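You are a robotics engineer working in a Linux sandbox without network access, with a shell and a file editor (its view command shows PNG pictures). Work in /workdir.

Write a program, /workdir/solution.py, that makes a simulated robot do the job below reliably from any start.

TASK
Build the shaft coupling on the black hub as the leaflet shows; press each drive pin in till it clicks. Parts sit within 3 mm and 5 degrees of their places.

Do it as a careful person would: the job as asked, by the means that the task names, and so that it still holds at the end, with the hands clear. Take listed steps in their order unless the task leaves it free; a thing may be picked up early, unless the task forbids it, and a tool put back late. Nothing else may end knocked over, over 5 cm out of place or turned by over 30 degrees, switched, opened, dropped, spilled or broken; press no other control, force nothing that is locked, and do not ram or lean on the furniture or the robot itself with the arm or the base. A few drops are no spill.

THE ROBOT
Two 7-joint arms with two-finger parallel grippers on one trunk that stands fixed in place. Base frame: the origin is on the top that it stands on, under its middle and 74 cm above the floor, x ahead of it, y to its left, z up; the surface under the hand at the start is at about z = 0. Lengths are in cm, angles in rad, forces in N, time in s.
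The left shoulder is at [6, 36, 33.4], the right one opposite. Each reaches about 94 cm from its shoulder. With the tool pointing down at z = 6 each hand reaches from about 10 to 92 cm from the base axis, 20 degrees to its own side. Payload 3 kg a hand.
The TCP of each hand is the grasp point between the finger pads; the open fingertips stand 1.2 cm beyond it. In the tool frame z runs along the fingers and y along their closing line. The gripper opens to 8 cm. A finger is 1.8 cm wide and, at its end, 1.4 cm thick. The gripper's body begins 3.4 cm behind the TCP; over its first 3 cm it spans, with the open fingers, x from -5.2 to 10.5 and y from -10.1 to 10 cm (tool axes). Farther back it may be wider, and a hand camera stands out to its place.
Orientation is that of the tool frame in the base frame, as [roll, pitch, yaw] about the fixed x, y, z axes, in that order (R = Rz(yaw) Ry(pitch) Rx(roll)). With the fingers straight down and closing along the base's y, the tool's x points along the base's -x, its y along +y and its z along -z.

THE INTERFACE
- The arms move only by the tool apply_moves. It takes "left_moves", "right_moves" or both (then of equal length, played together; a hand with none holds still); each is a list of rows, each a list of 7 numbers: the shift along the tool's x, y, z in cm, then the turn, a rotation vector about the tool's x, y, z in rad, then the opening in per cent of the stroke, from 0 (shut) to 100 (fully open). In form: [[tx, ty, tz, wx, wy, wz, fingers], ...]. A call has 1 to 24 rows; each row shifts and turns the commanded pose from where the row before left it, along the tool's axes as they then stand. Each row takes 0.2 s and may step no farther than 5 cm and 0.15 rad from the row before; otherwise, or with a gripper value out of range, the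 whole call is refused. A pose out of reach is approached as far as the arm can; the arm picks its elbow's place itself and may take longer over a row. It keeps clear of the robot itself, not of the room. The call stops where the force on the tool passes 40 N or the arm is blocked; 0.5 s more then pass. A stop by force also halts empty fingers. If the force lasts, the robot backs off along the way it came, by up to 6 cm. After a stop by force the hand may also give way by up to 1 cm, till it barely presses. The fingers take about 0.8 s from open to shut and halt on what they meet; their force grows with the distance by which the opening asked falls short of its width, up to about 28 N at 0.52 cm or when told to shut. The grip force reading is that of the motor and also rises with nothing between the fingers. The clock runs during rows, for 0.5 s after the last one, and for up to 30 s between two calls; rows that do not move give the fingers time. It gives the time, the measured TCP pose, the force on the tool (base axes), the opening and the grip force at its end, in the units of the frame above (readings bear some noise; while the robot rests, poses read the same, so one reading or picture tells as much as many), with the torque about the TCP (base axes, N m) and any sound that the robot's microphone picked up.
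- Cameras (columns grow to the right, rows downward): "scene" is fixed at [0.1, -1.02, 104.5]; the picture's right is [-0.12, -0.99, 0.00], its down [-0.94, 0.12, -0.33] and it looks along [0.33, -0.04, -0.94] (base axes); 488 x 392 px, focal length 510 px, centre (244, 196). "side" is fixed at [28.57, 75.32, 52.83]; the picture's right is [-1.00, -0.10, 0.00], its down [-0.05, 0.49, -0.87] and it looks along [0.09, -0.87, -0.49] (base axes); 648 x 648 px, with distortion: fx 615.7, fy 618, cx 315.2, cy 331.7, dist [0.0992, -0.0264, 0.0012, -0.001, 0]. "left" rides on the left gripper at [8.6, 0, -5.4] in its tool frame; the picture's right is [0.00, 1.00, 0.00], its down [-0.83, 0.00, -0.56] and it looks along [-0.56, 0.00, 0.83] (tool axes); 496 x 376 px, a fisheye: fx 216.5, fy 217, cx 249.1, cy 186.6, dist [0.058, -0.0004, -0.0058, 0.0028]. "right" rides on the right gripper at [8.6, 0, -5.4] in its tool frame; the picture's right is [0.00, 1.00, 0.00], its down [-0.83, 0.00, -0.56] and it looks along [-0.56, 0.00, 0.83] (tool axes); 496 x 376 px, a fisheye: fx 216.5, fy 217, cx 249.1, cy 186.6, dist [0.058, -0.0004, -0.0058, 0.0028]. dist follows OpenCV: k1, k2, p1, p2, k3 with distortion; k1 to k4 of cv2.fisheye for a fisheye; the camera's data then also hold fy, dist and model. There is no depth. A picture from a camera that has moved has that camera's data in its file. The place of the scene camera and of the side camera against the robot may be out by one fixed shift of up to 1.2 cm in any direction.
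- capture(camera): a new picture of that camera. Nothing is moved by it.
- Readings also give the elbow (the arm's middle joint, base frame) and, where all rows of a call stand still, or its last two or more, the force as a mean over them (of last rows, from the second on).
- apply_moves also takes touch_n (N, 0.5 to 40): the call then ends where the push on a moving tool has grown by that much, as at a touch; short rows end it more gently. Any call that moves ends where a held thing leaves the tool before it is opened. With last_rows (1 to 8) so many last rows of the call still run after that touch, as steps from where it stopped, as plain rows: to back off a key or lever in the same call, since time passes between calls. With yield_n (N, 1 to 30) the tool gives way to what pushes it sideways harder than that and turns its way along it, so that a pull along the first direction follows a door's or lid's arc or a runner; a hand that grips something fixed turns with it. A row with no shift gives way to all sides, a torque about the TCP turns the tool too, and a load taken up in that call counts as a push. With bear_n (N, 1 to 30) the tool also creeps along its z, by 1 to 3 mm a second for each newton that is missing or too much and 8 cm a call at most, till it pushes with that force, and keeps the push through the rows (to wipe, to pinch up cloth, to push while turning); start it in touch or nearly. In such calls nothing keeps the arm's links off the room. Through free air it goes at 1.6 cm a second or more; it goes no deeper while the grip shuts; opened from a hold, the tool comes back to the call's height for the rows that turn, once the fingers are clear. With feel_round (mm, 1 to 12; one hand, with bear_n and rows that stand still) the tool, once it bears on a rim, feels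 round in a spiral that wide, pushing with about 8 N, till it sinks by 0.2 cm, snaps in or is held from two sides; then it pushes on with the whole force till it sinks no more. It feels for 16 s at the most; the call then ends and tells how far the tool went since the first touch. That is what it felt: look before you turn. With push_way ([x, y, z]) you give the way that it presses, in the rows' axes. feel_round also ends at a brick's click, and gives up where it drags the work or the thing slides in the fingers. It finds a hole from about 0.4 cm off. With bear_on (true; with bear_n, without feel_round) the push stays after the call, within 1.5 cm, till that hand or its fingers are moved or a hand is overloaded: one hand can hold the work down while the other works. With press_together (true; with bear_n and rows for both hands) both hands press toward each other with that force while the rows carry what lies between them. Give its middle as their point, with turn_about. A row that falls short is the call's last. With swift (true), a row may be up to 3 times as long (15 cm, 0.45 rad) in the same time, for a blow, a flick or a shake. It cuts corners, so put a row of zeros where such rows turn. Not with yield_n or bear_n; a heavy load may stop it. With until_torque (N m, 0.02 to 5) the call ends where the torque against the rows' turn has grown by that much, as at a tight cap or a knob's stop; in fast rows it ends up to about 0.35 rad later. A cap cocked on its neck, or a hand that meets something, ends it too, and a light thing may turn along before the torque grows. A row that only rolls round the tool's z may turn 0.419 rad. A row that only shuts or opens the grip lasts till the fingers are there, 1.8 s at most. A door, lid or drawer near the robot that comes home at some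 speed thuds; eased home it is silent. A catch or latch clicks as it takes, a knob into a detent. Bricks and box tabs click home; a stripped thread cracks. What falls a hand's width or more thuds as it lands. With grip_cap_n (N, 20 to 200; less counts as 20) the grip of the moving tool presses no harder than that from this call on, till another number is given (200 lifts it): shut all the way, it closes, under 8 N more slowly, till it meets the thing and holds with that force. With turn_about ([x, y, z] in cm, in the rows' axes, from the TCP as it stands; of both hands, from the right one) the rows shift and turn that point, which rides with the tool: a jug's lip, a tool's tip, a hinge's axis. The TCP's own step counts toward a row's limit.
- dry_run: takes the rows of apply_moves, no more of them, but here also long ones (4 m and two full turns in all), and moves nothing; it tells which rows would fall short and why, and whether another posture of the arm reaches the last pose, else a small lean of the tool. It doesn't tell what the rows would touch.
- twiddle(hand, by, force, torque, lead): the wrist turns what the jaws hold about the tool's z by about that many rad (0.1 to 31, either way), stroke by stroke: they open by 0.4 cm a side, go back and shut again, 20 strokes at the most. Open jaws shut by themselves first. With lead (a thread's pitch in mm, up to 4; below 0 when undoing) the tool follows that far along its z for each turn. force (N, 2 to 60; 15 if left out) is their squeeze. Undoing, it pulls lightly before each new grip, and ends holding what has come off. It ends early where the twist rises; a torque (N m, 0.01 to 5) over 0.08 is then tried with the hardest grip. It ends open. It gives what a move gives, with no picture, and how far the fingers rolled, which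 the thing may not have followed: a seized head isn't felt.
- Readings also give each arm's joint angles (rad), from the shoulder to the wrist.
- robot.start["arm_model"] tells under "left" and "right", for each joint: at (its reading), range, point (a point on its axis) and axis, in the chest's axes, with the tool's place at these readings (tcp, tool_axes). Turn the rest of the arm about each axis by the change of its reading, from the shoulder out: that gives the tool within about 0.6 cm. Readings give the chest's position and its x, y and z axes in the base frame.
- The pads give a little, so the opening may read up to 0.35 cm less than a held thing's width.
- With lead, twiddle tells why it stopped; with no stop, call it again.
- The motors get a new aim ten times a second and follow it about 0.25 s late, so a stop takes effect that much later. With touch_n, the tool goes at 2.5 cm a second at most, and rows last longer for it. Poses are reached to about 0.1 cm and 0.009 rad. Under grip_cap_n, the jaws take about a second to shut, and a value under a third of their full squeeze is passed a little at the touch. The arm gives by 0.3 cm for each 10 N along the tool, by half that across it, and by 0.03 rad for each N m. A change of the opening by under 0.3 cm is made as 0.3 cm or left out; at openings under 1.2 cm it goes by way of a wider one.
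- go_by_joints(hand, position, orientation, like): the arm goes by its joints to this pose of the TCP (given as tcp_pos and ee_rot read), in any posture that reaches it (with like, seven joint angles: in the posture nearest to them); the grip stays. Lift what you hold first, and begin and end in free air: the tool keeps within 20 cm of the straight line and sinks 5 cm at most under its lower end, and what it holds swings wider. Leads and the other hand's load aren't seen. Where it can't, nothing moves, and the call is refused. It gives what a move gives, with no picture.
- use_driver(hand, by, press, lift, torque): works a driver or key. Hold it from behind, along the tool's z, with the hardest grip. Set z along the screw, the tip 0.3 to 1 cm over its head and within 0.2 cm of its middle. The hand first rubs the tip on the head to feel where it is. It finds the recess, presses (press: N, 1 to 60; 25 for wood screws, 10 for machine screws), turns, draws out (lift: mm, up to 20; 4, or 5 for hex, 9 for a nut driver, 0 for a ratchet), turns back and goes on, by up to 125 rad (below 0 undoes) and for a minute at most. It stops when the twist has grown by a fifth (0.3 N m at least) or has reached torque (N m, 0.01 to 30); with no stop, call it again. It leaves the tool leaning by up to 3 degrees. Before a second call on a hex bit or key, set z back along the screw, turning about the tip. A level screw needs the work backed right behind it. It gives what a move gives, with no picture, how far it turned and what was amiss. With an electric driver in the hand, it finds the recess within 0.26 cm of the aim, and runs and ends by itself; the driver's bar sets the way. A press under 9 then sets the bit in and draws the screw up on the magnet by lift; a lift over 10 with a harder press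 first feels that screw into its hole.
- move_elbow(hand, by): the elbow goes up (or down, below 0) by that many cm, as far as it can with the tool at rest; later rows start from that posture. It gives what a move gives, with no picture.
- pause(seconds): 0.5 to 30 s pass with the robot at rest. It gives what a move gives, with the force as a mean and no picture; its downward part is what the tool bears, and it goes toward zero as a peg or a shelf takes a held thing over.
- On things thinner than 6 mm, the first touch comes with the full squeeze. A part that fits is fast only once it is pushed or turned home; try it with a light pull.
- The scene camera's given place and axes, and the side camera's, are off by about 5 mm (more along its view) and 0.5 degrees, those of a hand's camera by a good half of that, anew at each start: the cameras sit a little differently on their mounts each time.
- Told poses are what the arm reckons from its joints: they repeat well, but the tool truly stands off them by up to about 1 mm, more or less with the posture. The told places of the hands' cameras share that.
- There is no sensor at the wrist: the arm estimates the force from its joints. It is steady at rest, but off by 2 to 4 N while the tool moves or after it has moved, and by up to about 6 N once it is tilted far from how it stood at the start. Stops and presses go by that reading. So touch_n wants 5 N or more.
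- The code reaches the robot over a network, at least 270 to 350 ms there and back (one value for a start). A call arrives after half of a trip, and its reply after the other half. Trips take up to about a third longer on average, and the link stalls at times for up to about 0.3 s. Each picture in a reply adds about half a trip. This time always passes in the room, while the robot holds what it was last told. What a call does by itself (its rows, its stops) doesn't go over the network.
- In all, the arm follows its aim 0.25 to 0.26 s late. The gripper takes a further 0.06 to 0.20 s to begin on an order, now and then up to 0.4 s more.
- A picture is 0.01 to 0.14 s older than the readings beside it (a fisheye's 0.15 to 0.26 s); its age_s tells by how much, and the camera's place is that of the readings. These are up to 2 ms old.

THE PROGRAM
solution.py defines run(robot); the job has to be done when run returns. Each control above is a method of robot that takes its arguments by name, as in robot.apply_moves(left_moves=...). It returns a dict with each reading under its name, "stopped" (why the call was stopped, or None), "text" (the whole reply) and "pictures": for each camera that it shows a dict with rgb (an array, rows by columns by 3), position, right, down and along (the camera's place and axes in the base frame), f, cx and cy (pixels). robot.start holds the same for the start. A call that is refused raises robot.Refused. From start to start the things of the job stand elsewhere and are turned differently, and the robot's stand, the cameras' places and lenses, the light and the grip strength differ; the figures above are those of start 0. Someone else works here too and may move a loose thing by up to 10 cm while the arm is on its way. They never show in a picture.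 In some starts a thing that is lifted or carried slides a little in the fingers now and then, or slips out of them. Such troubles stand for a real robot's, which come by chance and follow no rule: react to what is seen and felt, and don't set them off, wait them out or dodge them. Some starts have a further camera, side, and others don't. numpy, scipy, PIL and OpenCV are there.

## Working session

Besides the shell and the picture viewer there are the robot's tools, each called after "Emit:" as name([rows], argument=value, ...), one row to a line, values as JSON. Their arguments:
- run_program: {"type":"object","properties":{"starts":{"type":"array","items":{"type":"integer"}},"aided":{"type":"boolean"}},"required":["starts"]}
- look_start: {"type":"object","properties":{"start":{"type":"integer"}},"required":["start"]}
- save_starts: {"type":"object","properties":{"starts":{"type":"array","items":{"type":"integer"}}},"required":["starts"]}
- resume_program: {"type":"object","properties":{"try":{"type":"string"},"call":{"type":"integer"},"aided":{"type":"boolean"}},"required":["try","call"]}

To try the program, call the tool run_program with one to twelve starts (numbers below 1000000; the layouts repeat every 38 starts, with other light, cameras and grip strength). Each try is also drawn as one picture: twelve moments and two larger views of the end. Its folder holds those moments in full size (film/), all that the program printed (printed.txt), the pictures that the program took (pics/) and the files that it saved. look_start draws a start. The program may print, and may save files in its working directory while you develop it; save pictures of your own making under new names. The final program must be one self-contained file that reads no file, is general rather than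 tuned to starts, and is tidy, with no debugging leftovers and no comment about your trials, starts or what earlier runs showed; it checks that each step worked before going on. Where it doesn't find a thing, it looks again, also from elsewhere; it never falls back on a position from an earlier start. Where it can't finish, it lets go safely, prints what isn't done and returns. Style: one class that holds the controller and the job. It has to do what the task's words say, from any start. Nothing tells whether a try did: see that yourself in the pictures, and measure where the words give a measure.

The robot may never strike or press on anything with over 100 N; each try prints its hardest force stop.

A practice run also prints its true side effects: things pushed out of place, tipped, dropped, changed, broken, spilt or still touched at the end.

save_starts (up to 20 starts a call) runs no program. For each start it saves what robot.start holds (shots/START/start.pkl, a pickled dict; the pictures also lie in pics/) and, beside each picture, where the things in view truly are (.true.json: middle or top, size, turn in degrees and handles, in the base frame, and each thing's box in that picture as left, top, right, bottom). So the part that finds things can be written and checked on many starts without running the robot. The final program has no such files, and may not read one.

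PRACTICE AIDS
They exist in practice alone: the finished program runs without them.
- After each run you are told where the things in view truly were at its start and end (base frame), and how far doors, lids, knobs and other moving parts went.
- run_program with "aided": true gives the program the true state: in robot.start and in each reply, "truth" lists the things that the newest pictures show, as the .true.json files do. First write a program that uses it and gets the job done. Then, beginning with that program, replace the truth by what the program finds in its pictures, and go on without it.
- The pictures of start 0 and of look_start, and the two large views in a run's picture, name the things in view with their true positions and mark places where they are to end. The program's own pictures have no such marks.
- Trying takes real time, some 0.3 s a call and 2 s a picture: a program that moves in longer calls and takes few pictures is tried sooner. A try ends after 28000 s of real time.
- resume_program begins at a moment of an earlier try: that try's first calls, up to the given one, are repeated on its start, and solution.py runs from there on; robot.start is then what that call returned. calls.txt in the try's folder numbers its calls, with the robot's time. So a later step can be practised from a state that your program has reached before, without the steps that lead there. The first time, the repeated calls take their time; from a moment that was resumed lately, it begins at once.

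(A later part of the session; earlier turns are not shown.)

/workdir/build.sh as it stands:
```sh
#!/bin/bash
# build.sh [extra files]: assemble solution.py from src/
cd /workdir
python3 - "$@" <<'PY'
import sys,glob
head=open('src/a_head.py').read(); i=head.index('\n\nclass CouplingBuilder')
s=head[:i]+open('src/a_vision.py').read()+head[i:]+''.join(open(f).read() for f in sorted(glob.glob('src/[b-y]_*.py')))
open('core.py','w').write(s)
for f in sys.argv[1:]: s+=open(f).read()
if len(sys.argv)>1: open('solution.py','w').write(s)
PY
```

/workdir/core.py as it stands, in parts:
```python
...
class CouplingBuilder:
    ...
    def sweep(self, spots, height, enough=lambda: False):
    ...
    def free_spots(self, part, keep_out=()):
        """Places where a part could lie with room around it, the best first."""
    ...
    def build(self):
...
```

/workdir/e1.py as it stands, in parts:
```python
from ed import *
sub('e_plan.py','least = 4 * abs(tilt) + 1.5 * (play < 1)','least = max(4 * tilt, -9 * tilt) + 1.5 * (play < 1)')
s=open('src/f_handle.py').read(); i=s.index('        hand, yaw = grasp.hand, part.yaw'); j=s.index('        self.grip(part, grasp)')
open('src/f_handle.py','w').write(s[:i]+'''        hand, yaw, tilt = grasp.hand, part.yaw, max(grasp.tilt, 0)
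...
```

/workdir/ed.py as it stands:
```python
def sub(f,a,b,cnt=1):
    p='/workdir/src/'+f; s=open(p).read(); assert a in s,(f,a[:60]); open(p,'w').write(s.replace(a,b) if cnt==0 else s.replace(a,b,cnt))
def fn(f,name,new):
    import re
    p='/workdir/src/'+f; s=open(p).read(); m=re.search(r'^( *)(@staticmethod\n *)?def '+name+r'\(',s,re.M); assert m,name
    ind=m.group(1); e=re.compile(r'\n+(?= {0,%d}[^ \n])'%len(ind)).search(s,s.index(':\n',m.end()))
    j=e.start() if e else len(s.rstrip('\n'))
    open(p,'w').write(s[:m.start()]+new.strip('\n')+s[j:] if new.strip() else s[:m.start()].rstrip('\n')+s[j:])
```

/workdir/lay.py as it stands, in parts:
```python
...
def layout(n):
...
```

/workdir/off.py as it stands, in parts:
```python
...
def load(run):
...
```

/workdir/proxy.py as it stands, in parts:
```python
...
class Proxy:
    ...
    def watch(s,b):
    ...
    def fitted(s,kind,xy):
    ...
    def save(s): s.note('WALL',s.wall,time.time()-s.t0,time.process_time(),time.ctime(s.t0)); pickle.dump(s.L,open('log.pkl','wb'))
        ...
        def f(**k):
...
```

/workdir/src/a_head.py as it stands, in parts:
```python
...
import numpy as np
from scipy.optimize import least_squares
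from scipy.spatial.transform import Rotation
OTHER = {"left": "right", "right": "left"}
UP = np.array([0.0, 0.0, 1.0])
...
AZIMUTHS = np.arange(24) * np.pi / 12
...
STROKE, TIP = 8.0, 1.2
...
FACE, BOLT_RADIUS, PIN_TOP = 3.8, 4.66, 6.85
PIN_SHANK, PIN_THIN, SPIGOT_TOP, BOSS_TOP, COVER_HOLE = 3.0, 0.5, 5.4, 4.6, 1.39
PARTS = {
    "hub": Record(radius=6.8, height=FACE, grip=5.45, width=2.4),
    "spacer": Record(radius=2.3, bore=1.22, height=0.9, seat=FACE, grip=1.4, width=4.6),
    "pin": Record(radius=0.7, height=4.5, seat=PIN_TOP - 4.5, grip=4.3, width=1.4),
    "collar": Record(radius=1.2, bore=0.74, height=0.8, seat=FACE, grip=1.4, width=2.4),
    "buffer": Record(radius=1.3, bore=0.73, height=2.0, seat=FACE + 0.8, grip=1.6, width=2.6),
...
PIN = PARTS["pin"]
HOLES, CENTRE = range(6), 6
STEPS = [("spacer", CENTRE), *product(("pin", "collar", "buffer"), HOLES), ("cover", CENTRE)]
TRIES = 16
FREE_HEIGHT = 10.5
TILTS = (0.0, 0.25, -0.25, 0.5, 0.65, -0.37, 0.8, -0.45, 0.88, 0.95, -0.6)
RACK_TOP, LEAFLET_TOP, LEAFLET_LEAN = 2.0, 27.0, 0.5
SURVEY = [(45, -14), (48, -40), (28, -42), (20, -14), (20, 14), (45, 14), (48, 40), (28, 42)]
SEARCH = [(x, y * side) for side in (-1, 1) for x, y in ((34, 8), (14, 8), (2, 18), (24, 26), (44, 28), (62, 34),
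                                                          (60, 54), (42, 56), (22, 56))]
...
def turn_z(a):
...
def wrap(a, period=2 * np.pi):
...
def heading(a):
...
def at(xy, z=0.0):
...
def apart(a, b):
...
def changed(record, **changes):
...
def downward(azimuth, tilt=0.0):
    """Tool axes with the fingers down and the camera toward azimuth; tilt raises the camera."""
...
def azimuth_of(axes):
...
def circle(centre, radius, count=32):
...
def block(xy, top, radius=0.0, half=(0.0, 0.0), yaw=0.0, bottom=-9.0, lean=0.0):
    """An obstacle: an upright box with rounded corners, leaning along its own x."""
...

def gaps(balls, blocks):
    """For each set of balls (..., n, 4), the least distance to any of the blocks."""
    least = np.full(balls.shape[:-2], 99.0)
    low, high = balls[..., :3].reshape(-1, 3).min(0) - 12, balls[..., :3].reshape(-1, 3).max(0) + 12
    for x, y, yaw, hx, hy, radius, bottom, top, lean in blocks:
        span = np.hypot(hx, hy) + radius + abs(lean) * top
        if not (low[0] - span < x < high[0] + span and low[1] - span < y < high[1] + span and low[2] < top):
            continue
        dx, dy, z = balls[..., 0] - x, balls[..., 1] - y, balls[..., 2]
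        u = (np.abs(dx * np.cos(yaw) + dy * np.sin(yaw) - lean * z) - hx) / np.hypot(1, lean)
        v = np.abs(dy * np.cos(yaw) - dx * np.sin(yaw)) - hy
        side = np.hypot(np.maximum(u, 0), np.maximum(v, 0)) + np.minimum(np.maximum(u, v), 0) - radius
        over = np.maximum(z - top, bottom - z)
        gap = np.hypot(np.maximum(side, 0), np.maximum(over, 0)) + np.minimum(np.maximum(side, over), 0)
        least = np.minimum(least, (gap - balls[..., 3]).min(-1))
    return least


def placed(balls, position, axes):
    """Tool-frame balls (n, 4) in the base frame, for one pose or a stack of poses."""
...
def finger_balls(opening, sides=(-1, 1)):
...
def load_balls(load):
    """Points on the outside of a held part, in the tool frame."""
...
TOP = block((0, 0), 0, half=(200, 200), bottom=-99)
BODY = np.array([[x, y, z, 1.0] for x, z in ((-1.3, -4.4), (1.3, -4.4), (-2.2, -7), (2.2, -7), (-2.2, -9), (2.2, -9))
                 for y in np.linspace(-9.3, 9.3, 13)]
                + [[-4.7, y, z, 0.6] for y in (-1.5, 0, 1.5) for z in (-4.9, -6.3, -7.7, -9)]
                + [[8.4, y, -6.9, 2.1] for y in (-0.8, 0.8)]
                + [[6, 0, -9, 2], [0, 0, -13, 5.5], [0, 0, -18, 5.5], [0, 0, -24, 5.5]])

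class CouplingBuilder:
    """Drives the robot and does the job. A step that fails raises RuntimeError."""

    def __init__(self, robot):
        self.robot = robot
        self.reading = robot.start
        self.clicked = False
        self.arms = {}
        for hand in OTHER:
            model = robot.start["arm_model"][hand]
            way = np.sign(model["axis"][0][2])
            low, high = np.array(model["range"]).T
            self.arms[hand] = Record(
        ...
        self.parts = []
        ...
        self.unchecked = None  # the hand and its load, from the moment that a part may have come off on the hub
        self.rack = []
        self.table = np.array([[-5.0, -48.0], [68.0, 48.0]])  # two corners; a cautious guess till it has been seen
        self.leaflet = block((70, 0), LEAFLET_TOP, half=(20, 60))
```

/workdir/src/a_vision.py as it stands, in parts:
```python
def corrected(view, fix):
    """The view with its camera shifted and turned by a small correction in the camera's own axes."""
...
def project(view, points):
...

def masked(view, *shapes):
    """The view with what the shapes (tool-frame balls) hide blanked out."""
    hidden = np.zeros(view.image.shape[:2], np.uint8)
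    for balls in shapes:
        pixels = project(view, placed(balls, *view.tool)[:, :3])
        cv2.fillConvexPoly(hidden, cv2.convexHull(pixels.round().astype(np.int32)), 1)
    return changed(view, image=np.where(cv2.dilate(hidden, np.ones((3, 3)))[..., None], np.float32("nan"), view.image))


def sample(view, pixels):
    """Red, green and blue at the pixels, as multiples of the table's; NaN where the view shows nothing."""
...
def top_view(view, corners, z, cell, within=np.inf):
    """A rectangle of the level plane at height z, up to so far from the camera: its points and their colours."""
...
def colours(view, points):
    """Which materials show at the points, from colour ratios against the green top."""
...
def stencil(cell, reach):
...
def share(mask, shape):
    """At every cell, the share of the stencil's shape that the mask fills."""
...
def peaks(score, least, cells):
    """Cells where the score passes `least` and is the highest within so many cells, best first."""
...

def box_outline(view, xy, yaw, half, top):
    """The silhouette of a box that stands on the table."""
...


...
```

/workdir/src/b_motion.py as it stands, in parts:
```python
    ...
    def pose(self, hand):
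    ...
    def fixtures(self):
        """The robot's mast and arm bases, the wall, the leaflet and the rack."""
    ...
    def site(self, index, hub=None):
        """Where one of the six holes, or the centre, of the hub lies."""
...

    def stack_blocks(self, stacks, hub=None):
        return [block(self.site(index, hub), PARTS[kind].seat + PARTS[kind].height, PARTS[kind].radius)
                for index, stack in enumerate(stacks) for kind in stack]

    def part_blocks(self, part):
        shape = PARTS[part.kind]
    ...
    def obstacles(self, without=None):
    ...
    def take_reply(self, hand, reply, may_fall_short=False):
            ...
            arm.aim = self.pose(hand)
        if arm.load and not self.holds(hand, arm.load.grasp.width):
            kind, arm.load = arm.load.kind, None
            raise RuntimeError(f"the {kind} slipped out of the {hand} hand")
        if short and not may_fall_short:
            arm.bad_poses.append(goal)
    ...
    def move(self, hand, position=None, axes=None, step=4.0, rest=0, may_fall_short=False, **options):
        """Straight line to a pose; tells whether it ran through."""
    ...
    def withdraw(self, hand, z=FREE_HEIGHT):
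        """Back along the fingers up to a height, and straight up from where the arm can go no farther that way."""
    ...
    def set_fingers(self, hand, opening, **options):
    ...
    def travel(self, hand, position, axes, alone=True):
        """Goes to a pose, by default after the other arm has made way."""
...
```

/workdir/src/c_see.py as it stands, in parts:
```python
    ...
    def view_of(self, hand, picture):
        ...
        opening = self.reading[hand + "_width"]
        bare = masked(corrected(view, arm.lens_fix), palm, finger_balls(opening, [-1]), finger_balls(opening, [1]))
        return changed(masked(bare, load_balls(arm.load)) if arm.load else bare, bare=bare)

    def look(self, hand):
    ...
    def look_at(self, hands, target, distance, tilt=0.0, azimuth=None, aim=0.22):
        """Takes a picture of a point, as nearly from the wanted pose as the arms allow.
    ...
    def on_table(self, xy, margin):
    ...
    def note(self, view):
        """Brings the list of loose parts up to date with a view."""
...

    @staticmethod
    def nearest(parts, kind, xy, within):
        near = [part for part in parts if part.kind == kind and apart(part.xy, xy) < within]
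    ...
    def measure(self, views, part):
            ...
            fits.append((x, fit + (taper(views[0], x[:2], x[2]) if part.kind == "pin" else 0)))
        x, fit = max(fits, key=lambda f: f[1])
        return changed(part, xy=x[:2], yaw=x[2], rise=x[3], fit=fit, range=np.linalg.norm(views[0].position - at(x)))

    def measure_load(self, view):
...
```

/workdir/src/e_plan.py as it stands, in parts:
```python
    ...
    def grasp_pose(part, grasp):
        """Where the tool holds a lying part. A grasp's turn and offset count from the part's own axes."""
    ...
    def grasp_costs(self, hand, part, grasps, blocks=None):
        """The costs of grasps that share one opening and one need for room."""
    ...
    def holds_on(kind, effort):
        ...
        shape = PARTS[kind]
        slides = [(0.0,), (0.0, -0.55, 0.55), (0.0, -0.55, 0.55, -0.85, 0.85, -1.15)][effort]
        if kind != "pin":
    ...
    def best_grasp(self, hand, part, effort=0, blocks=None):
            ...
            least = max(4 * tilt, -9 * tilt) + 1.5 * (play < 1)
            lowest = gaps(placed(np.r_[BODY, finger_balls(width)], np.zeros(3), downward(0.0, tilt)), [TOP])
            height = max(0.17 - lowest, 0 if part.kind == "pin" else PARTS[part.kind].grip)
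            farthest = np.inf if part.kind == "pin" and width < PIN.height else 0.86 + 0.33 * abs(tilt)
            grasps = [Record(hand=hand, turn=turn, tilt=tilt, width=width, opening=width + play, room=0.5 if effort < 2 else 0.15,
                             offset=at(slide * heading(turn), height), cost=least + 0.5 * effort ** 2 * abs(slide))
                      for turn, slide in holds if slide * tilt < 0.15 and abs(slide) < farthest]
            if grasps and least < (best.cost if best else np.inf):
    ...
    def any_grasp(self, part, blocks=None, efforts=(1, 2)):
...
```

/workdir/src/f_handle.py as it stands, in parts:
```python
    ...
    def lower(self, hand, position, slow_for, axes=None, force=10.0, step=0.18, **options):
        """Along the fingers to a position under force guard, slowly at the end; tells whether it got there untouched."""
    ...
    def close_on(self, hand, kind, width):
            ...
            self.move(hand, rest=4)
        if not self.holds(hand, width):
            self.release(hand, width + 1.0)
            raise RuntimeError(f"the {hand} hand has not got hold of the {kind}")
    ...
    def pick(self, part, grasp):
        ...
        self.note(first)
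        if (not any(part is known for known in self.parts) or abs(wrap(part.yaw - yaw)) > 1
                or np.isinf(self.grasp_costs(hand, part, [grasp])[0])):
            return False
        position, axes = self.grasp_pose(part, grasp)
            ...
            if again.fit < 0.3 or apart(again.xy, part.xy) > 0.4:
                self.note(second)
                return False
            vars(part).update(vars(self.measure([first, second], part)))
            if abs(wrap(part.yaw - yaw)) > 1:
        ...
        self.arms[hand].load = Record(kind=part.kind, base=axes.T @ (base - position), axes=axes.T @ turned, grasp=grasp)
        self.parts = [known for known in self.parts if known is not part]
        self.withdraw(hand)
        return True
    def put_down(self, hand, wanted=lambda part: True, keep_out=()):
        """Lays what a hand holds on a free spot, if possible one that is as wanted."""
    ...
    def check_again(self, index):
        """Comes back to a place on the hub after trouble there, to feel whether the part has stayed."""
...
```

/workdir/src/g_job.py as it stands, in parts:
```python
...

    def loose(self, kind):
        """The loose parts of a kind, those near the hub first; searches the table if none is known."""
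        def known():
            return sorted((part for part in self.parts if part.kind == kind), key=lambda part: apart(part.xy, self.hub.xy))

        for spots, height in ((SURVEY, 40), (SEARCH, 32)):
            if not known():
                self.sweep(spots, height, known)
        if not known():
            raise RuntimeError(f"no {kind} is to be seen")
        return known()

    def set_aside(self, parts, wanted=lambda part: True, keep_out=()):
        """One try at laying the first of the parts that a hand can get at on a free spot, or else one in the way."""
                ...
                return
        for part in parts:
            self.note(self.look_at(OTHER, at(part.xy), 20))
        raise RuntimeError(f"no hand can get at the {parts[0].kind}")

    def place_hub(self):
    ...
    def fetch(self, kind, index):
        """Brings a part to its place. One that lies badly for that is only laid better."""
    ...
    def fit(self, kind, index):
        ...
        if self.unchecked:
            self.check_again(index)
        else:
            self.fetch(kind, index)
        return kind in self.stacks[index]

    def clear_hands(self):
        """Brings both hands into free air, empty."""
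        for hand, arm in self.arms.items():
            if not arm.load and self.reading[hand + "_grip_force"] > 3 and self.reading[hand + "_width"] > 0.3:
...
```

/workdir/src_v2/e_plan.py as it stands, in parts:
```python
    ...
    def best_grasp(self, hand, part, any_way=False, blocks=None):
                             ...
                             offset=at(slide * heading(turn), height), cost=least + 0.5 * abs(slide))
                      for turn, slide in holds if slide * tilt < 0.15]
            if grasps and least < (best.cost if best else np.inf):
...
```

```bash
cd /workdir; rm -rf src_v3; cp -r src src_v3; cat > p.py <<'E'
from ed import *
sub('a_head.py','from scipy.optimize import','from scipy.ndimage import gaussian_filter\nfrom scipy.optimize import')
fn('a_vision.py','masked','''
def masked(view, *shapes):
    """The view with what the shapes (sets of points) hide blanked out."""
    hidden = np.zeros(view.image.shape[:2], np.uint8)
    for points in shapes:
        pixels = project(view, points[:, :3])
        cv2.fillConvexPoly(hidden, cv2.convexHull(pixels.round().astype(np.int32)), 1)
    return changed(view, image=np.where(cv2.dilate(hidden, np.ones((3, 3)))[..., None], np.float32("nan"), view.image))
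''')
sub('c_see.py','''        bare = masked(corrected(view, arm.lens_fix), palm, finger_balls(opening, [-1]), finger_balls(opening, [1]))
        return changed(masked(bare, load_balls(arm.load)) if arm.load else bare, bare=bare)
''','''        shapes = palm, finger_balls(opening, [-1]), finger_balls(opening, [1])
        bare = masked(corrected(view, arm.lens_fix), *(placed(shape, *view.tool) for shape in shapes))
        return changed(masked(bare, placed(load_balls(arm.load), *view.tool)) if arm.load else bare, bare=bare)
''')
sub('a_head.py','''def gaps(balls, blocks):''','''def hull(obstacle, spare):
    """Points around an upright block, so far outside it."""
    x, y, yaw, hx, hy, radius, bottom, top, _ = obstacle
    rim, outward = circle(np.zeros(3), radius + spare, 16)
    rim = at((x, y)) + (rim + np.sign(outward) * [hx, hy, 0]) @ turn_z(yaw).T
    return np.r_[rim + max(bottom, 0) * UP, rim + top * UP]


def gaps(balls, blocks):''')
sub('a_vision.py','''def box_outline(''','''def stands_upright(view, xy):
    """Whether a buffer shows its dark bore on top. The contrast fades with the distance."""
    top = at(xy, PARTS["buffer"].height)
    bore, wall = (sample(view, project(view, circle(top, radius, 16)[0]))[0].mean() for radius in (0.4, 1.0))
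    return not bore / wall > 0.45 + np.linalg.norm(view.position - top) / 130


def box_outline(''')
sub('c_see.py','''        x, fit = max(fits, key=lambda f: f[1])
        return changed(part,''','''        x, fit = max(fits, key=lambda f: f[1])
        fit *= part.kind != "buffer" or stands_upright(views[0], x[:2])
        return changed(part,''')
fn('b_motion.py','stack_blocks','''
    def stack_blocks(self, stacks, hub=None):
        return [block(self.site(index, hub), PARTS[kind].seat + PARTS[kind].height, PARTS[kind].radius, bottom=FACE - 1)
                for index, stack in enumerate(stacks) for kind in stack]
''')
fn('b_motion.py','holds','''
    def holds(self, hand, least=0.4, most=STROKE):
        """Whether the jaws bear on something. Rubber makes them flutter, so a bad reading is repeated."""
        for _ in range(3):
            if least < self.reading[hand + "_width"] < most and self.reading[hand + "_grip_force"] > 3:
                return True
            self.reading = self.robot.pause(seconds=0.7)
        return False
''')
sub('b_motion.py','''        if arm.load and not self.holds(hand, arm.load.grasp.width):
            kind, arm.load = arm.load.kind, None
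            raise RuntimeError(f"the {kind} slipped out of the {hand} hand")
''','''        if arm.load and not self.holds(hand):
            self.lost, arm.load = Record(kind=arm.load.kind, xy=self.pose(hand)[0][:2]), None
            raise RuntimeError(f"the {self.lost.kind} slipped out of the {hand} hand")
''')
sub('f_handle.py','''        if not self.holds(hand, width):
''','''        if not self.holds(hand, width - min(0.6, width / 4), width + 0.2):
''')
sub('a_head.py','''        self.rack = []
''','''        self.lost = None  # the kind and last place of a part that has fallen or does not lie as it should
        self.rack = []
''')
sub('f_handle.py','''                self.note(second)
                return False
''','''                self.forget(part)
                self.note(second)
                self.lost = part
                return False
''')
sub('f_handle.py','''        self.parts = [known for known in self.parts if known is not part]
''','''        self.forget(part)
''')
sub('c_see.py','''    @staticmethod
    def nearest(''','''    def forget(self, part):
        self.parts = [known for known in self.parts if known is not part]

    def missing(self, kind):
        """Whether a part of a kind is neither fitted nor known to lie on the table."""
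        known = [part.kind for part in self.parts] + list(chain(*self.stacks))
        return known.count(kind) < [k for k, _ in STEPS].count(kind)

    @staticmethod
    def nearest(''')
sub('e_plan.py','-0.85, 0.85, -1.15)]','-0.85, 0.85)]')
sub('e_plan.py','''            lowest = gaps(placed(np.r_[BODY, finger_balls(width)], np.zeros(3), downward(0.0, tilt)), [TOP])
            height = max(0.17 - lowest, 0 if part.kind == "pin" else PARTS[part.kind].grip)
            farthest = np.inf if part.kind == "pin" and width < PIN.height else 0.86 + 0.33 * abs(tilt)
''','''            height = max(least_height(tilt), 0 if part.kind == "pin" else PARTS[part.kind].grip)
''')
sub('e_plan.py',''' if slide * tilt < 0.15 and abs(slide) < farthest]''',''' if slide * tilt < 0.15]''')
sub('a_head.py','''

class CouplingBuilder:''','''

def least_height(tilt):
    """How low the TCP of a tilted hand may come over the table."""
    return 0.17 - gaps(placed(np.r_[BODY, finger_balls(0.0)], np.zeros(3), downward(0.0, tilt)), [TOP])


class CouplingBuilder:''')
open('src/f_stray.py','w').write('''
    # ------------------------------------------------------------------ strays

    def unexplained(self, view, kind):
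        """The view without the known things that have the colour of a kind of part."""
        alike = [other for other in COLOUR if COLOUR[other] == COLOUR[kind]]
        blocks = self.stack_blocks([[other for other in stack if other in alike] for stack in self.stacks])
        blocks += [b for part in self.parts if part.kind in alike for b in self.part_blocks(part)]
        if COLOUR[kind] == "pale":
            blocks += [block(self.site(index), FACE, 0.9, bottom=FACE) for index in HOLES]
            blocks += [block(self.hub.xy, SPIGOT_TOP, PARTS["hub"].width / 2, bottom=FACE)]
        return masked(view, *(hull(b, 0.25) for b in blocks))

    def odd_spots(self, view, kind):
        """Small patches of a kind's colour in a view that no known part accounts for."""
        cell = 0.25
        points, seen = top_view(self.unexplained(view, kind), self.table, 2.5, cell, view.position[2])
        mask, r = getattr(seen, COLOUR[kind]), np.hypot(*stencil(cell, 5.5))
        score = share(mask, r < 1.3) - 3 * share(mask, (r > 4) & (r < 5.5))
        return [points[i, j] for i, j, _ in peaks(score, 0.25, 4 / cell)
                if self.on_table(points[i, j, :2], 2) and gaps(np.r_[points[i, j, :2], 2.5, 0][None], self.fixtures()) > 0]

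    def locate(self, kind, near):
        """Where the lines of sight to an odd patch meet, from all round; None if they do not."""
        views = [self.look_at(OTHER, near, 18, 0.4, aim=0.4)]
        views += [self.look_at(OTHER, near, 18, 0.0, azimuth_of(views[0].tool[1]) + turn, 0.5) for turn in (0, 2.1, -2.1)]
        for view in views:
            self.note(view)
        cell = 0.2
        sideways = np.arange(-6, 6, cell)
        points = at(near) + np.stack(np.meshgrid(sideways, sideways, np.arange(0.1, 9, cell), indexing="ij"), -1)
        votes = sum(getattr(colours(self.unexplained(view, kind), points.reshape(len(points), -1, 3)), COLOUR[kind])
                    .reshape(points.shape[:3]).astype(float) for view in views)
        density = gaussian_filter(votes, 0.6 / cell)
        around = np.linalg.norm(points - points.reshape(-1, 3)[density.argmax()], axis=-1) < 3.2
        body = points[around & (votes > 0.7 * votes[around].max())]
        self.robot.note("LOCATE", kind, near.round(1), round(density.max(), 2), votes.max(), len(body), body.mean(0).round(2), self.robot.fitted(kind, body.mean(0)))
        if density.max() < 1.3 or not self.missing(kind):
            return None
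        longest = np.linalg.eigh(np.cov(body[:, :2].T))[1][:, 1]
        return Record(kind=kind, xy=body[:, :2].mean(0), z=body[:, 2].mean(), yaw=np.arctan2(longest[1], longest[0]))

    def stray_grasp(self, stray):
        """The best way to grip a part that lies anyhow: a pin across its length, a ring across its widest."""
        width, best = PARTS[stray.kind].width, None
        turns = np.array([0, 0.25, -0.25] if stray.kind == "pin" else np.pi / 2 + AZIMUTHS[:12])
        blocks = self.obstacles() + [TOP]
        for depth, play, tilt, hand in product((0.8, 0.45, 0.1), (1.8, 0.9), (0.0, 0.3, -0.3, 0.6), OTHER):
            least = 4 * (0.8 - depth) + 1.5 * (play < 1) + 4 * abs(tilt)
            if best and best.cost < least:
                continue
            height = max(stray.z - depth + least_height(tilt) - 0.17, least_height(tilt))
            grasps = [Record(hand=hand, turn=turn, tilt=tilt, width=width, opening=width + play, room=0.3,
                             offset=at((stray.z - height) * np.tan(tilt) * heading(turn), height),
                             cost=least + (stray.z < 1.8) * 6 * abs(wrap(turn - turns[0], np.pi)))
                      for turn in np.r_[turns, turns + np.pi]]
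            for grasp, cost in zip(grasps, self.grasp_costs(hand, stray, grasps, blocks)):
                grasp.cost += cost
                if grasp.cost < (best.cost if best else np.inf):
                    best = grasp
        return best

    def lay_right(self, stray, grasp):
        """Moves a stray to a free spot and sets it down aslant, from where any part falls the right way up."""
        hand = grasp.hand
        position, axes = self.grasp_pose(stray, grasp)
        self.travel(hand, position - 5.5 * axes[:, 2], axes)
        self.arms[hand].opening = grasp.opening
        self.lower(hand, position, 1.5, force=6.0, may_fall_short=True)
        self.set_fingers(hand, 0, rest=3)
        if not self.holds(hand):
            self.arms[hand].bad_poses.append((position, axes))
            raise RuntimeError(f"the {hand} hand has not got hold of the stray {stray.kind}")
        tilt = min(grasp.tilt + 0.85, max(TILTS))
        base = at(stray.xy, stray.z - PARTS[stray.kind].height / 2) - self.pose(hand)[0]
        self.arms[hand].load = Record(kind=stray.kind, base=axes.T @ base, axes=axes.T,
                                      grasp=changed(grasp, turn=0.0, tilt=tilt, offset=least_height(tilt) * UP))
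        self.lost = None
        self.withdraw(hand, position[2] + 7)
        self.put_down(hand)

    def drag(self, part, top):
        """Draws a part that cannot be gripped into the open, under the shut fingertips."""
        radius, blocks = PARTS[part.kind].radius, self.obstacles(part)
        paths = at(part.xy, top) + np.linspace(0, DRAG, 7)[:, None] * heading(AZIMUTHS)[:, None]
        hindrance = np.minimum(gaps(np.insert(paths[:, 1:, None], 3, 0.0, -1), blocks) - radius, 0.3).sum(1)
        ends = np.insert(paths[:, -1:] * [1, 1, 0], 3, radius, -1)
        merit = 3 * hindrance + np.minimum(gaps(ends, blocks), 5) - 9 * ~self.on_table(ends[:, 0, :2], 8)
        fingers = finger_balls(0.0)
        for way, tilt, ahead in product(heading(AZIMUTHS[np.argsort(-merit)[:3]]), (0.0, 0.5, 0.8, 0.95), (0.0, 0.5, 1.0, 1.7)):
            if ahead > radius + (0.6 if tilt == 0 else -0.1):
                continue
            axes = downward(AZIMUTHS, tilt)
            touching = at(part.xy, top) + ahead * way - axes @ [-0.9 * (tilt > 0), 0, TIP]
            options = []
            for hand in OTHER:
                costs = sum(self.costs(hand, touching + 0.05 * UP + run * way, axes, fingers, blocks, approach, 0.15)
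                            for run, approach in ((0, 6.0), (DRAG / 3, 0), (2 * DRAG / 3, 0), (DRAG, 0)))
                options.append((costs.min(), hand, touching[costs.argmin()], axes[costs.argmin()]))
            cost, hand, position, axes = min(options, key=lambda option: option[0])
            if np.isfinite(cost):
                self.robot.note("DRAG", part.kind, part.xy.round(2), round(top, 2), way.round(2), tilt, ahead, hand)
                self.travel(hand, position - 5.5 * axes[:, 2], axes)
                self.set_fingers(hand, 0)
                self.lower(hand, position, 1.5, force=5.0, may_fall_short=True)
                if not self.reading["stopped"]:
                    self.move(hand, position - 0.6 * UP, step=0.1, touch_n=5.0, may_fall_short=True)
                self.move(hand, self.pose(hand)[0] - 0.15 * UP, may_fall_short=True)
                self.move(hand, self.arms[hand].aim[0] + DRAG * way, step=0.3, touch_n=15.0, may_fall_short=True)
                self.withdraw(hand)
                self.forget(part)
                self.lost = Record(kind=part.kind, xy=part.xy + DRAG * way[:2])
                return
        raise RuntimeError(f"no hand can get at the {part.kind}")

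    def rescue(self, kind, views):
        """One try at getting a stray that shows in the views onto the open table; tells whether there was one."""
        for spot in chain.from_iterable(self.odd_spots(view, kind) for view in views):
            stray = self.missing(kind) and self.locate(kind, spot)
            if stray:
                self.lost = stray
                grasp = self.stray_grasp(stray)
                if grasp:
                    self.lay_right(stray, grasp)
                else:
                    self.drag(stray, stray.z + min(PARTS[kind].radius, PARTS[kind].height / 2))
                return True
        return False

    def find_lost(self):
        """One try at finding a lost part near its last place, and at putting it right."""
        kind = self.lost.kind
        view = self.look_at(OTHER, at(self.lost.xy), 28, 0.55, aim=0.55)
        self.note(view)
        if not self.rescue(kind, [view]):
            self.lost = None
''')
sub('a_head.py','''HOLES, CENTRE =''','''COLOUR = {"spacer": "pale", "pin": "pale", "cover": "pale", "collar": "collar", "buffer": "buffer"}
HOLES, CENTRE =''')
sub('a_head.py','''FREE_HEIGHT = 10.5
''','''FREE_HEIGHT, DRAG = 10.5, 6.0
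''')
fn('g_job.py','loose','''
    def loose(self, kind):
        """The loose parts of a kind, those near the hub first."""
        return sorted((part for part in self.parts if part.kind == kind), key=lambda part: apart(part.xy, self.hub.xy))

    def search(self, kind):
        """Looks all over the table for a part, first lying as it should and then anyhow."""
        for spots, height in ((SURVEY, 40), ([self.hub.xy] + SEARCH, 32)):
            views = self.sweep(spots, height, lambda: self.loose(kind))
            if self.loose(kind) or self.rescue(kind, views):
                return
        raise RuntimeError(f"no {kind} is to be seen")
''')
sub('g_job.py','''        for part in parts:
            self.note(self.look_at(OTHER, at(part.xy), 20))
        raise RuntimeError(f"no hand can get at the {parts[0].kind}")
''','''        part = parts[0]
        self.note(self.look_at(OTHER, at(part.xy), 18))
        if self.knows(part) and not self.any_grasp(part):
            self.drag(part, 2 * PIN.radius if part.kind == "pin" else PARTS[part.kind].height)
''')
sub('f_handle.py','''        if (not any(part is known for known in self.parts) or abs(wrap(part.yaw - yaw)) > 1
                or np.isinf(self.grasp_costs(hand, part, [grasp])[0])):
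''','''        if not self.knows(part) or abs(wrap(part.yaw - yaw)) > 1 or np.isinf(self.grasp_costs(hand, part, [grasp])[0]):
''')
sub('c_see.py','''    def forget(self, part):''','''    def knows(self, part):
        return any(known is part for known in self.parts)

    def forget(self, part):''')
sub('g_job.py','''            self.check_again(index)
        else:
            self.fetch(kind, index)
''','''            self.check_again(index)
        elif self.lost:
            self.find_lost()
        elif self.loose(kind):
            self.fetch(kind, index)
        else:
            self.search(kind)
''')
E
python3 p.py; mv src/f_stray.py src/f_x_stray.py; ./build.sh; python3 -c "import core"; ls src
```

```text
a_head.py
a_vision.py
b_motion.py
c_see.py
d_survey.py
e_plan.py
f_handle.py
f_x_stray.py
g_job.py
```

```bash
cd /workdir; python3 - <<'E'
from ed import *
sub('f_x_stray.py','np.arange(0.1, 9, cell)','np.arange(-2, 9, cell)')
E
cat > exp_drop.py <<'E'

class Tester(CouplingBuilder):
    def maybe_drop(self, hand, p):
        key=(sum(map(len,self.stacks)))
        if key in self.dropped or self.rng.random()>p: return
        self.dropped.add(key); kind=self.arms[hand].load.kind
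        where=self.rng.choice(['hub','hub','hub','hub','rack','cover','table','part'])
        cover=[q for q in self.parts if q.kind=='cover']; others=[q for q in self.parts if q.kind!='cover' and 20<q.xy[0]<50]
        if kind=='cover': return
        if where=='cover' and (not cover or COLOUR[kind]=='pale') or where=='part' and not others: where='hub'
        d=heading(self.rng.uniform(0,7))
        target={'hub':lambda:at(self.hub.xy)+d*7*np.sqrt(self.rng.random()),'rack':lambda:at(self.rack[0][:2])+d*3,'cover':lambda:at(cover[0].xy)+d*4.5,
                'table':lambda:at(self.free_spots(Record(kind='collar'))[0]),'part':lambda:at(others[self.rng.integers(len(others))].xy)+d*1.0}[where]()
        d=heading(self.rng.uniform(0,7)); z=13.0 if kind!='pin' else 14.0
        c=self.costs(hand,np.tile(target+z*UP-3*d,(24,1)),downward(AZIMUTHS),finger_balls(3.0),self.obstacles(),0)+self.costs(hand,np.tile(target+z*UP+3*d,(24,1)),downward(AZIMUTHS),finger_balls(3.0),self.obstacles(),0)
        if np.isinf(c.min()): return
        self.travel(hand,target+z*UP-3*d,downward(AZIMUTHS[c.argmin()]))
        self.robot.note('DROP',kind,where,target.round(1),'hub',self.hub.xy.round(1))
        self.arms[hand].opening=PARTS[kind].width+1.5
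        self.move(hand,target+z*UP+3*d,step=2.0,rest=2)
    def seat(self,hand,index):
        self.maybe_drop(hand,0.15 if self.arms[hand].load.kind=='pin' else 0.4); super().seat(hand,index)
    def hand_over(self,giver):
        self.maybe_drop(giver,0.25); return super().hand_over(giver)
    def rescue(self,kind,views):
        if self.lost:
            T=[(np.round(t['centre'],1).tolist(),t['tilt']) for t in self.robot.truth or [] if kind in t['name'] and apart(t['centre'],self.lost.xy)<14 and not (t['tilt']<5 and any(apart(t['centre'],self.site(i))<0.6 for i in HOLES))]
            self.robot.note('LANDED',kind,'missing',self.missing(kind),T)
        return super().rescue(kind,views)
    def persist(self,step,*a):
        try: super().persist(step,*a)
        except RuntimeError as e:
            self.robot.note('GAVEUP',e); print('GAVEUP',e,a); self.lost=None; self.fails+=1
            if self.fails>=2: raise

TRIES=12
def run(robot):
    seed=int(abs(robot.start['left_tcp_pos'][0])*1000+abs(robot.start['right_tcp_pos'][1])*100)+SEED
    robot=Proxy(robot); b=Tester(robot); robot.watch(b); b.rng=np.random.default_rng(seed); b.dropped=set(); b.fails=0
    import builtins
    said=[]; globals()['print']=lambda *a,**k: builtins.print(*a,**k) if k or not str(a[0]).startswith('Trouble') else None
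    try: b.build()
    except Exception: robot.note(traceback.format_exc()); print(traceback.format_exc()[-400:])
    robot.save()
SEED=0
E
./build.sh proxy.py exp_drop.py; cat > t.py <<'E'
from lay import *
b=layout(28); p=b.nearest(b.parts,'collar',(16.7,34.3),2)
class Rb:
    def note(s,*a): print(*a); raise SystemExit
b.robot=Rb(); print(b.any_grasp(p)); t=time.time()
try: b.drag(p,0.8)
except SystemExit: print(time.time()-t)
b=layout(30); b.robot=Rb(); b.stacks=[['pin'] for _ in HOLES]+[['spacer']]
for kind,r,a,z in (('collar',5,.52,4.2),('collar',3.8,.52,4.5),('buffer',5,.52,4.8),('buffer',3.5,.52,5.4),('pin',5,.52,4.5),('collar',8.2,0,.4),('buffer',20,0,1.3)):
    s=Record(kind=kind,xy=b.hub.xy+r*heading(b.hub.yaw+a)[:2],z=z,yaw=b.hub.yaw+a); t=time.time()
    g=b.stray_grasp(s); print(kind,r,g and (round(g.turn,2),g.tilt,g.opening,g.offset.round(2),round(g.cost,1)),round(time.time()-t,1))
    try: b.drag(s,z+min(PARTS[kind].radius,PARTS[kind].height/2))
    except SystemExit: pass
    except RuntimeError as e: print(e)
E
python3 t.py
```

```text
None
DRAG collar [16.7 34.3] 0.8 [0.97 0.26 0.  ] 0.95 1.0 right
0.6424589157104492
collar 5 None 0.7
DRAG collar [36.8  -3.84] 4.6 [ 0.5  -0.87  0.  ] 0.0 0.0 left
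collar 3.8 (np.float64(4.19), 0.6, 4.2, array([0.48, 0.83, 5.9 ]), np.float64(8.0)) 0.7
DRAG collar [36.29 -2.75] 4.9 [ 0.5  -0.87  0.  ] 0.0 0.0 left
buffer 5 (np.float64(7.59), -0.3, 4.4, array([0.11, 0.39, 6.11]), np.float64(6.7)) 0.6
DRAG buffer [36.8  -3.84] 5.8 [ 0.5  -0.87  0.  ] 0.0 0.0 left
buffer 3.5 (np.float64(2.09), 0.3, 4.4, array([ 0.2 , -0.35,  6.71]), np.float64(5.9)) 0.7
DRAG buffer [36.17 -2.48] 6.4 [ 0.5  -0.87  0.  ] 0.0 0.0 left
pin 5 None 0.3
DRAG pin [36.8  -3.84] 5.2 [ 0.5  -0.87  0.  ] 0.0 0.0 left
collar 8.2 (np.float64(3.4), 0.3, 4.2, array([0.35, 0.09, 1.58]), np.float64(11.7)) 0.8
DRAG collar [33.99 -7.47] 0.8 [ 0.5  -0.87  0.  ] 0.0 0.0 left
buffer 20 (np.float64(4.71), 0.0, 4.4, array([0. , 0. , 1.7]), np.float64(1.5)) 0.3
DRAG buffer [ 32.96 -19.22] 2.3 [0.97 0.26 0.  ] 0.0 0.0 left
```

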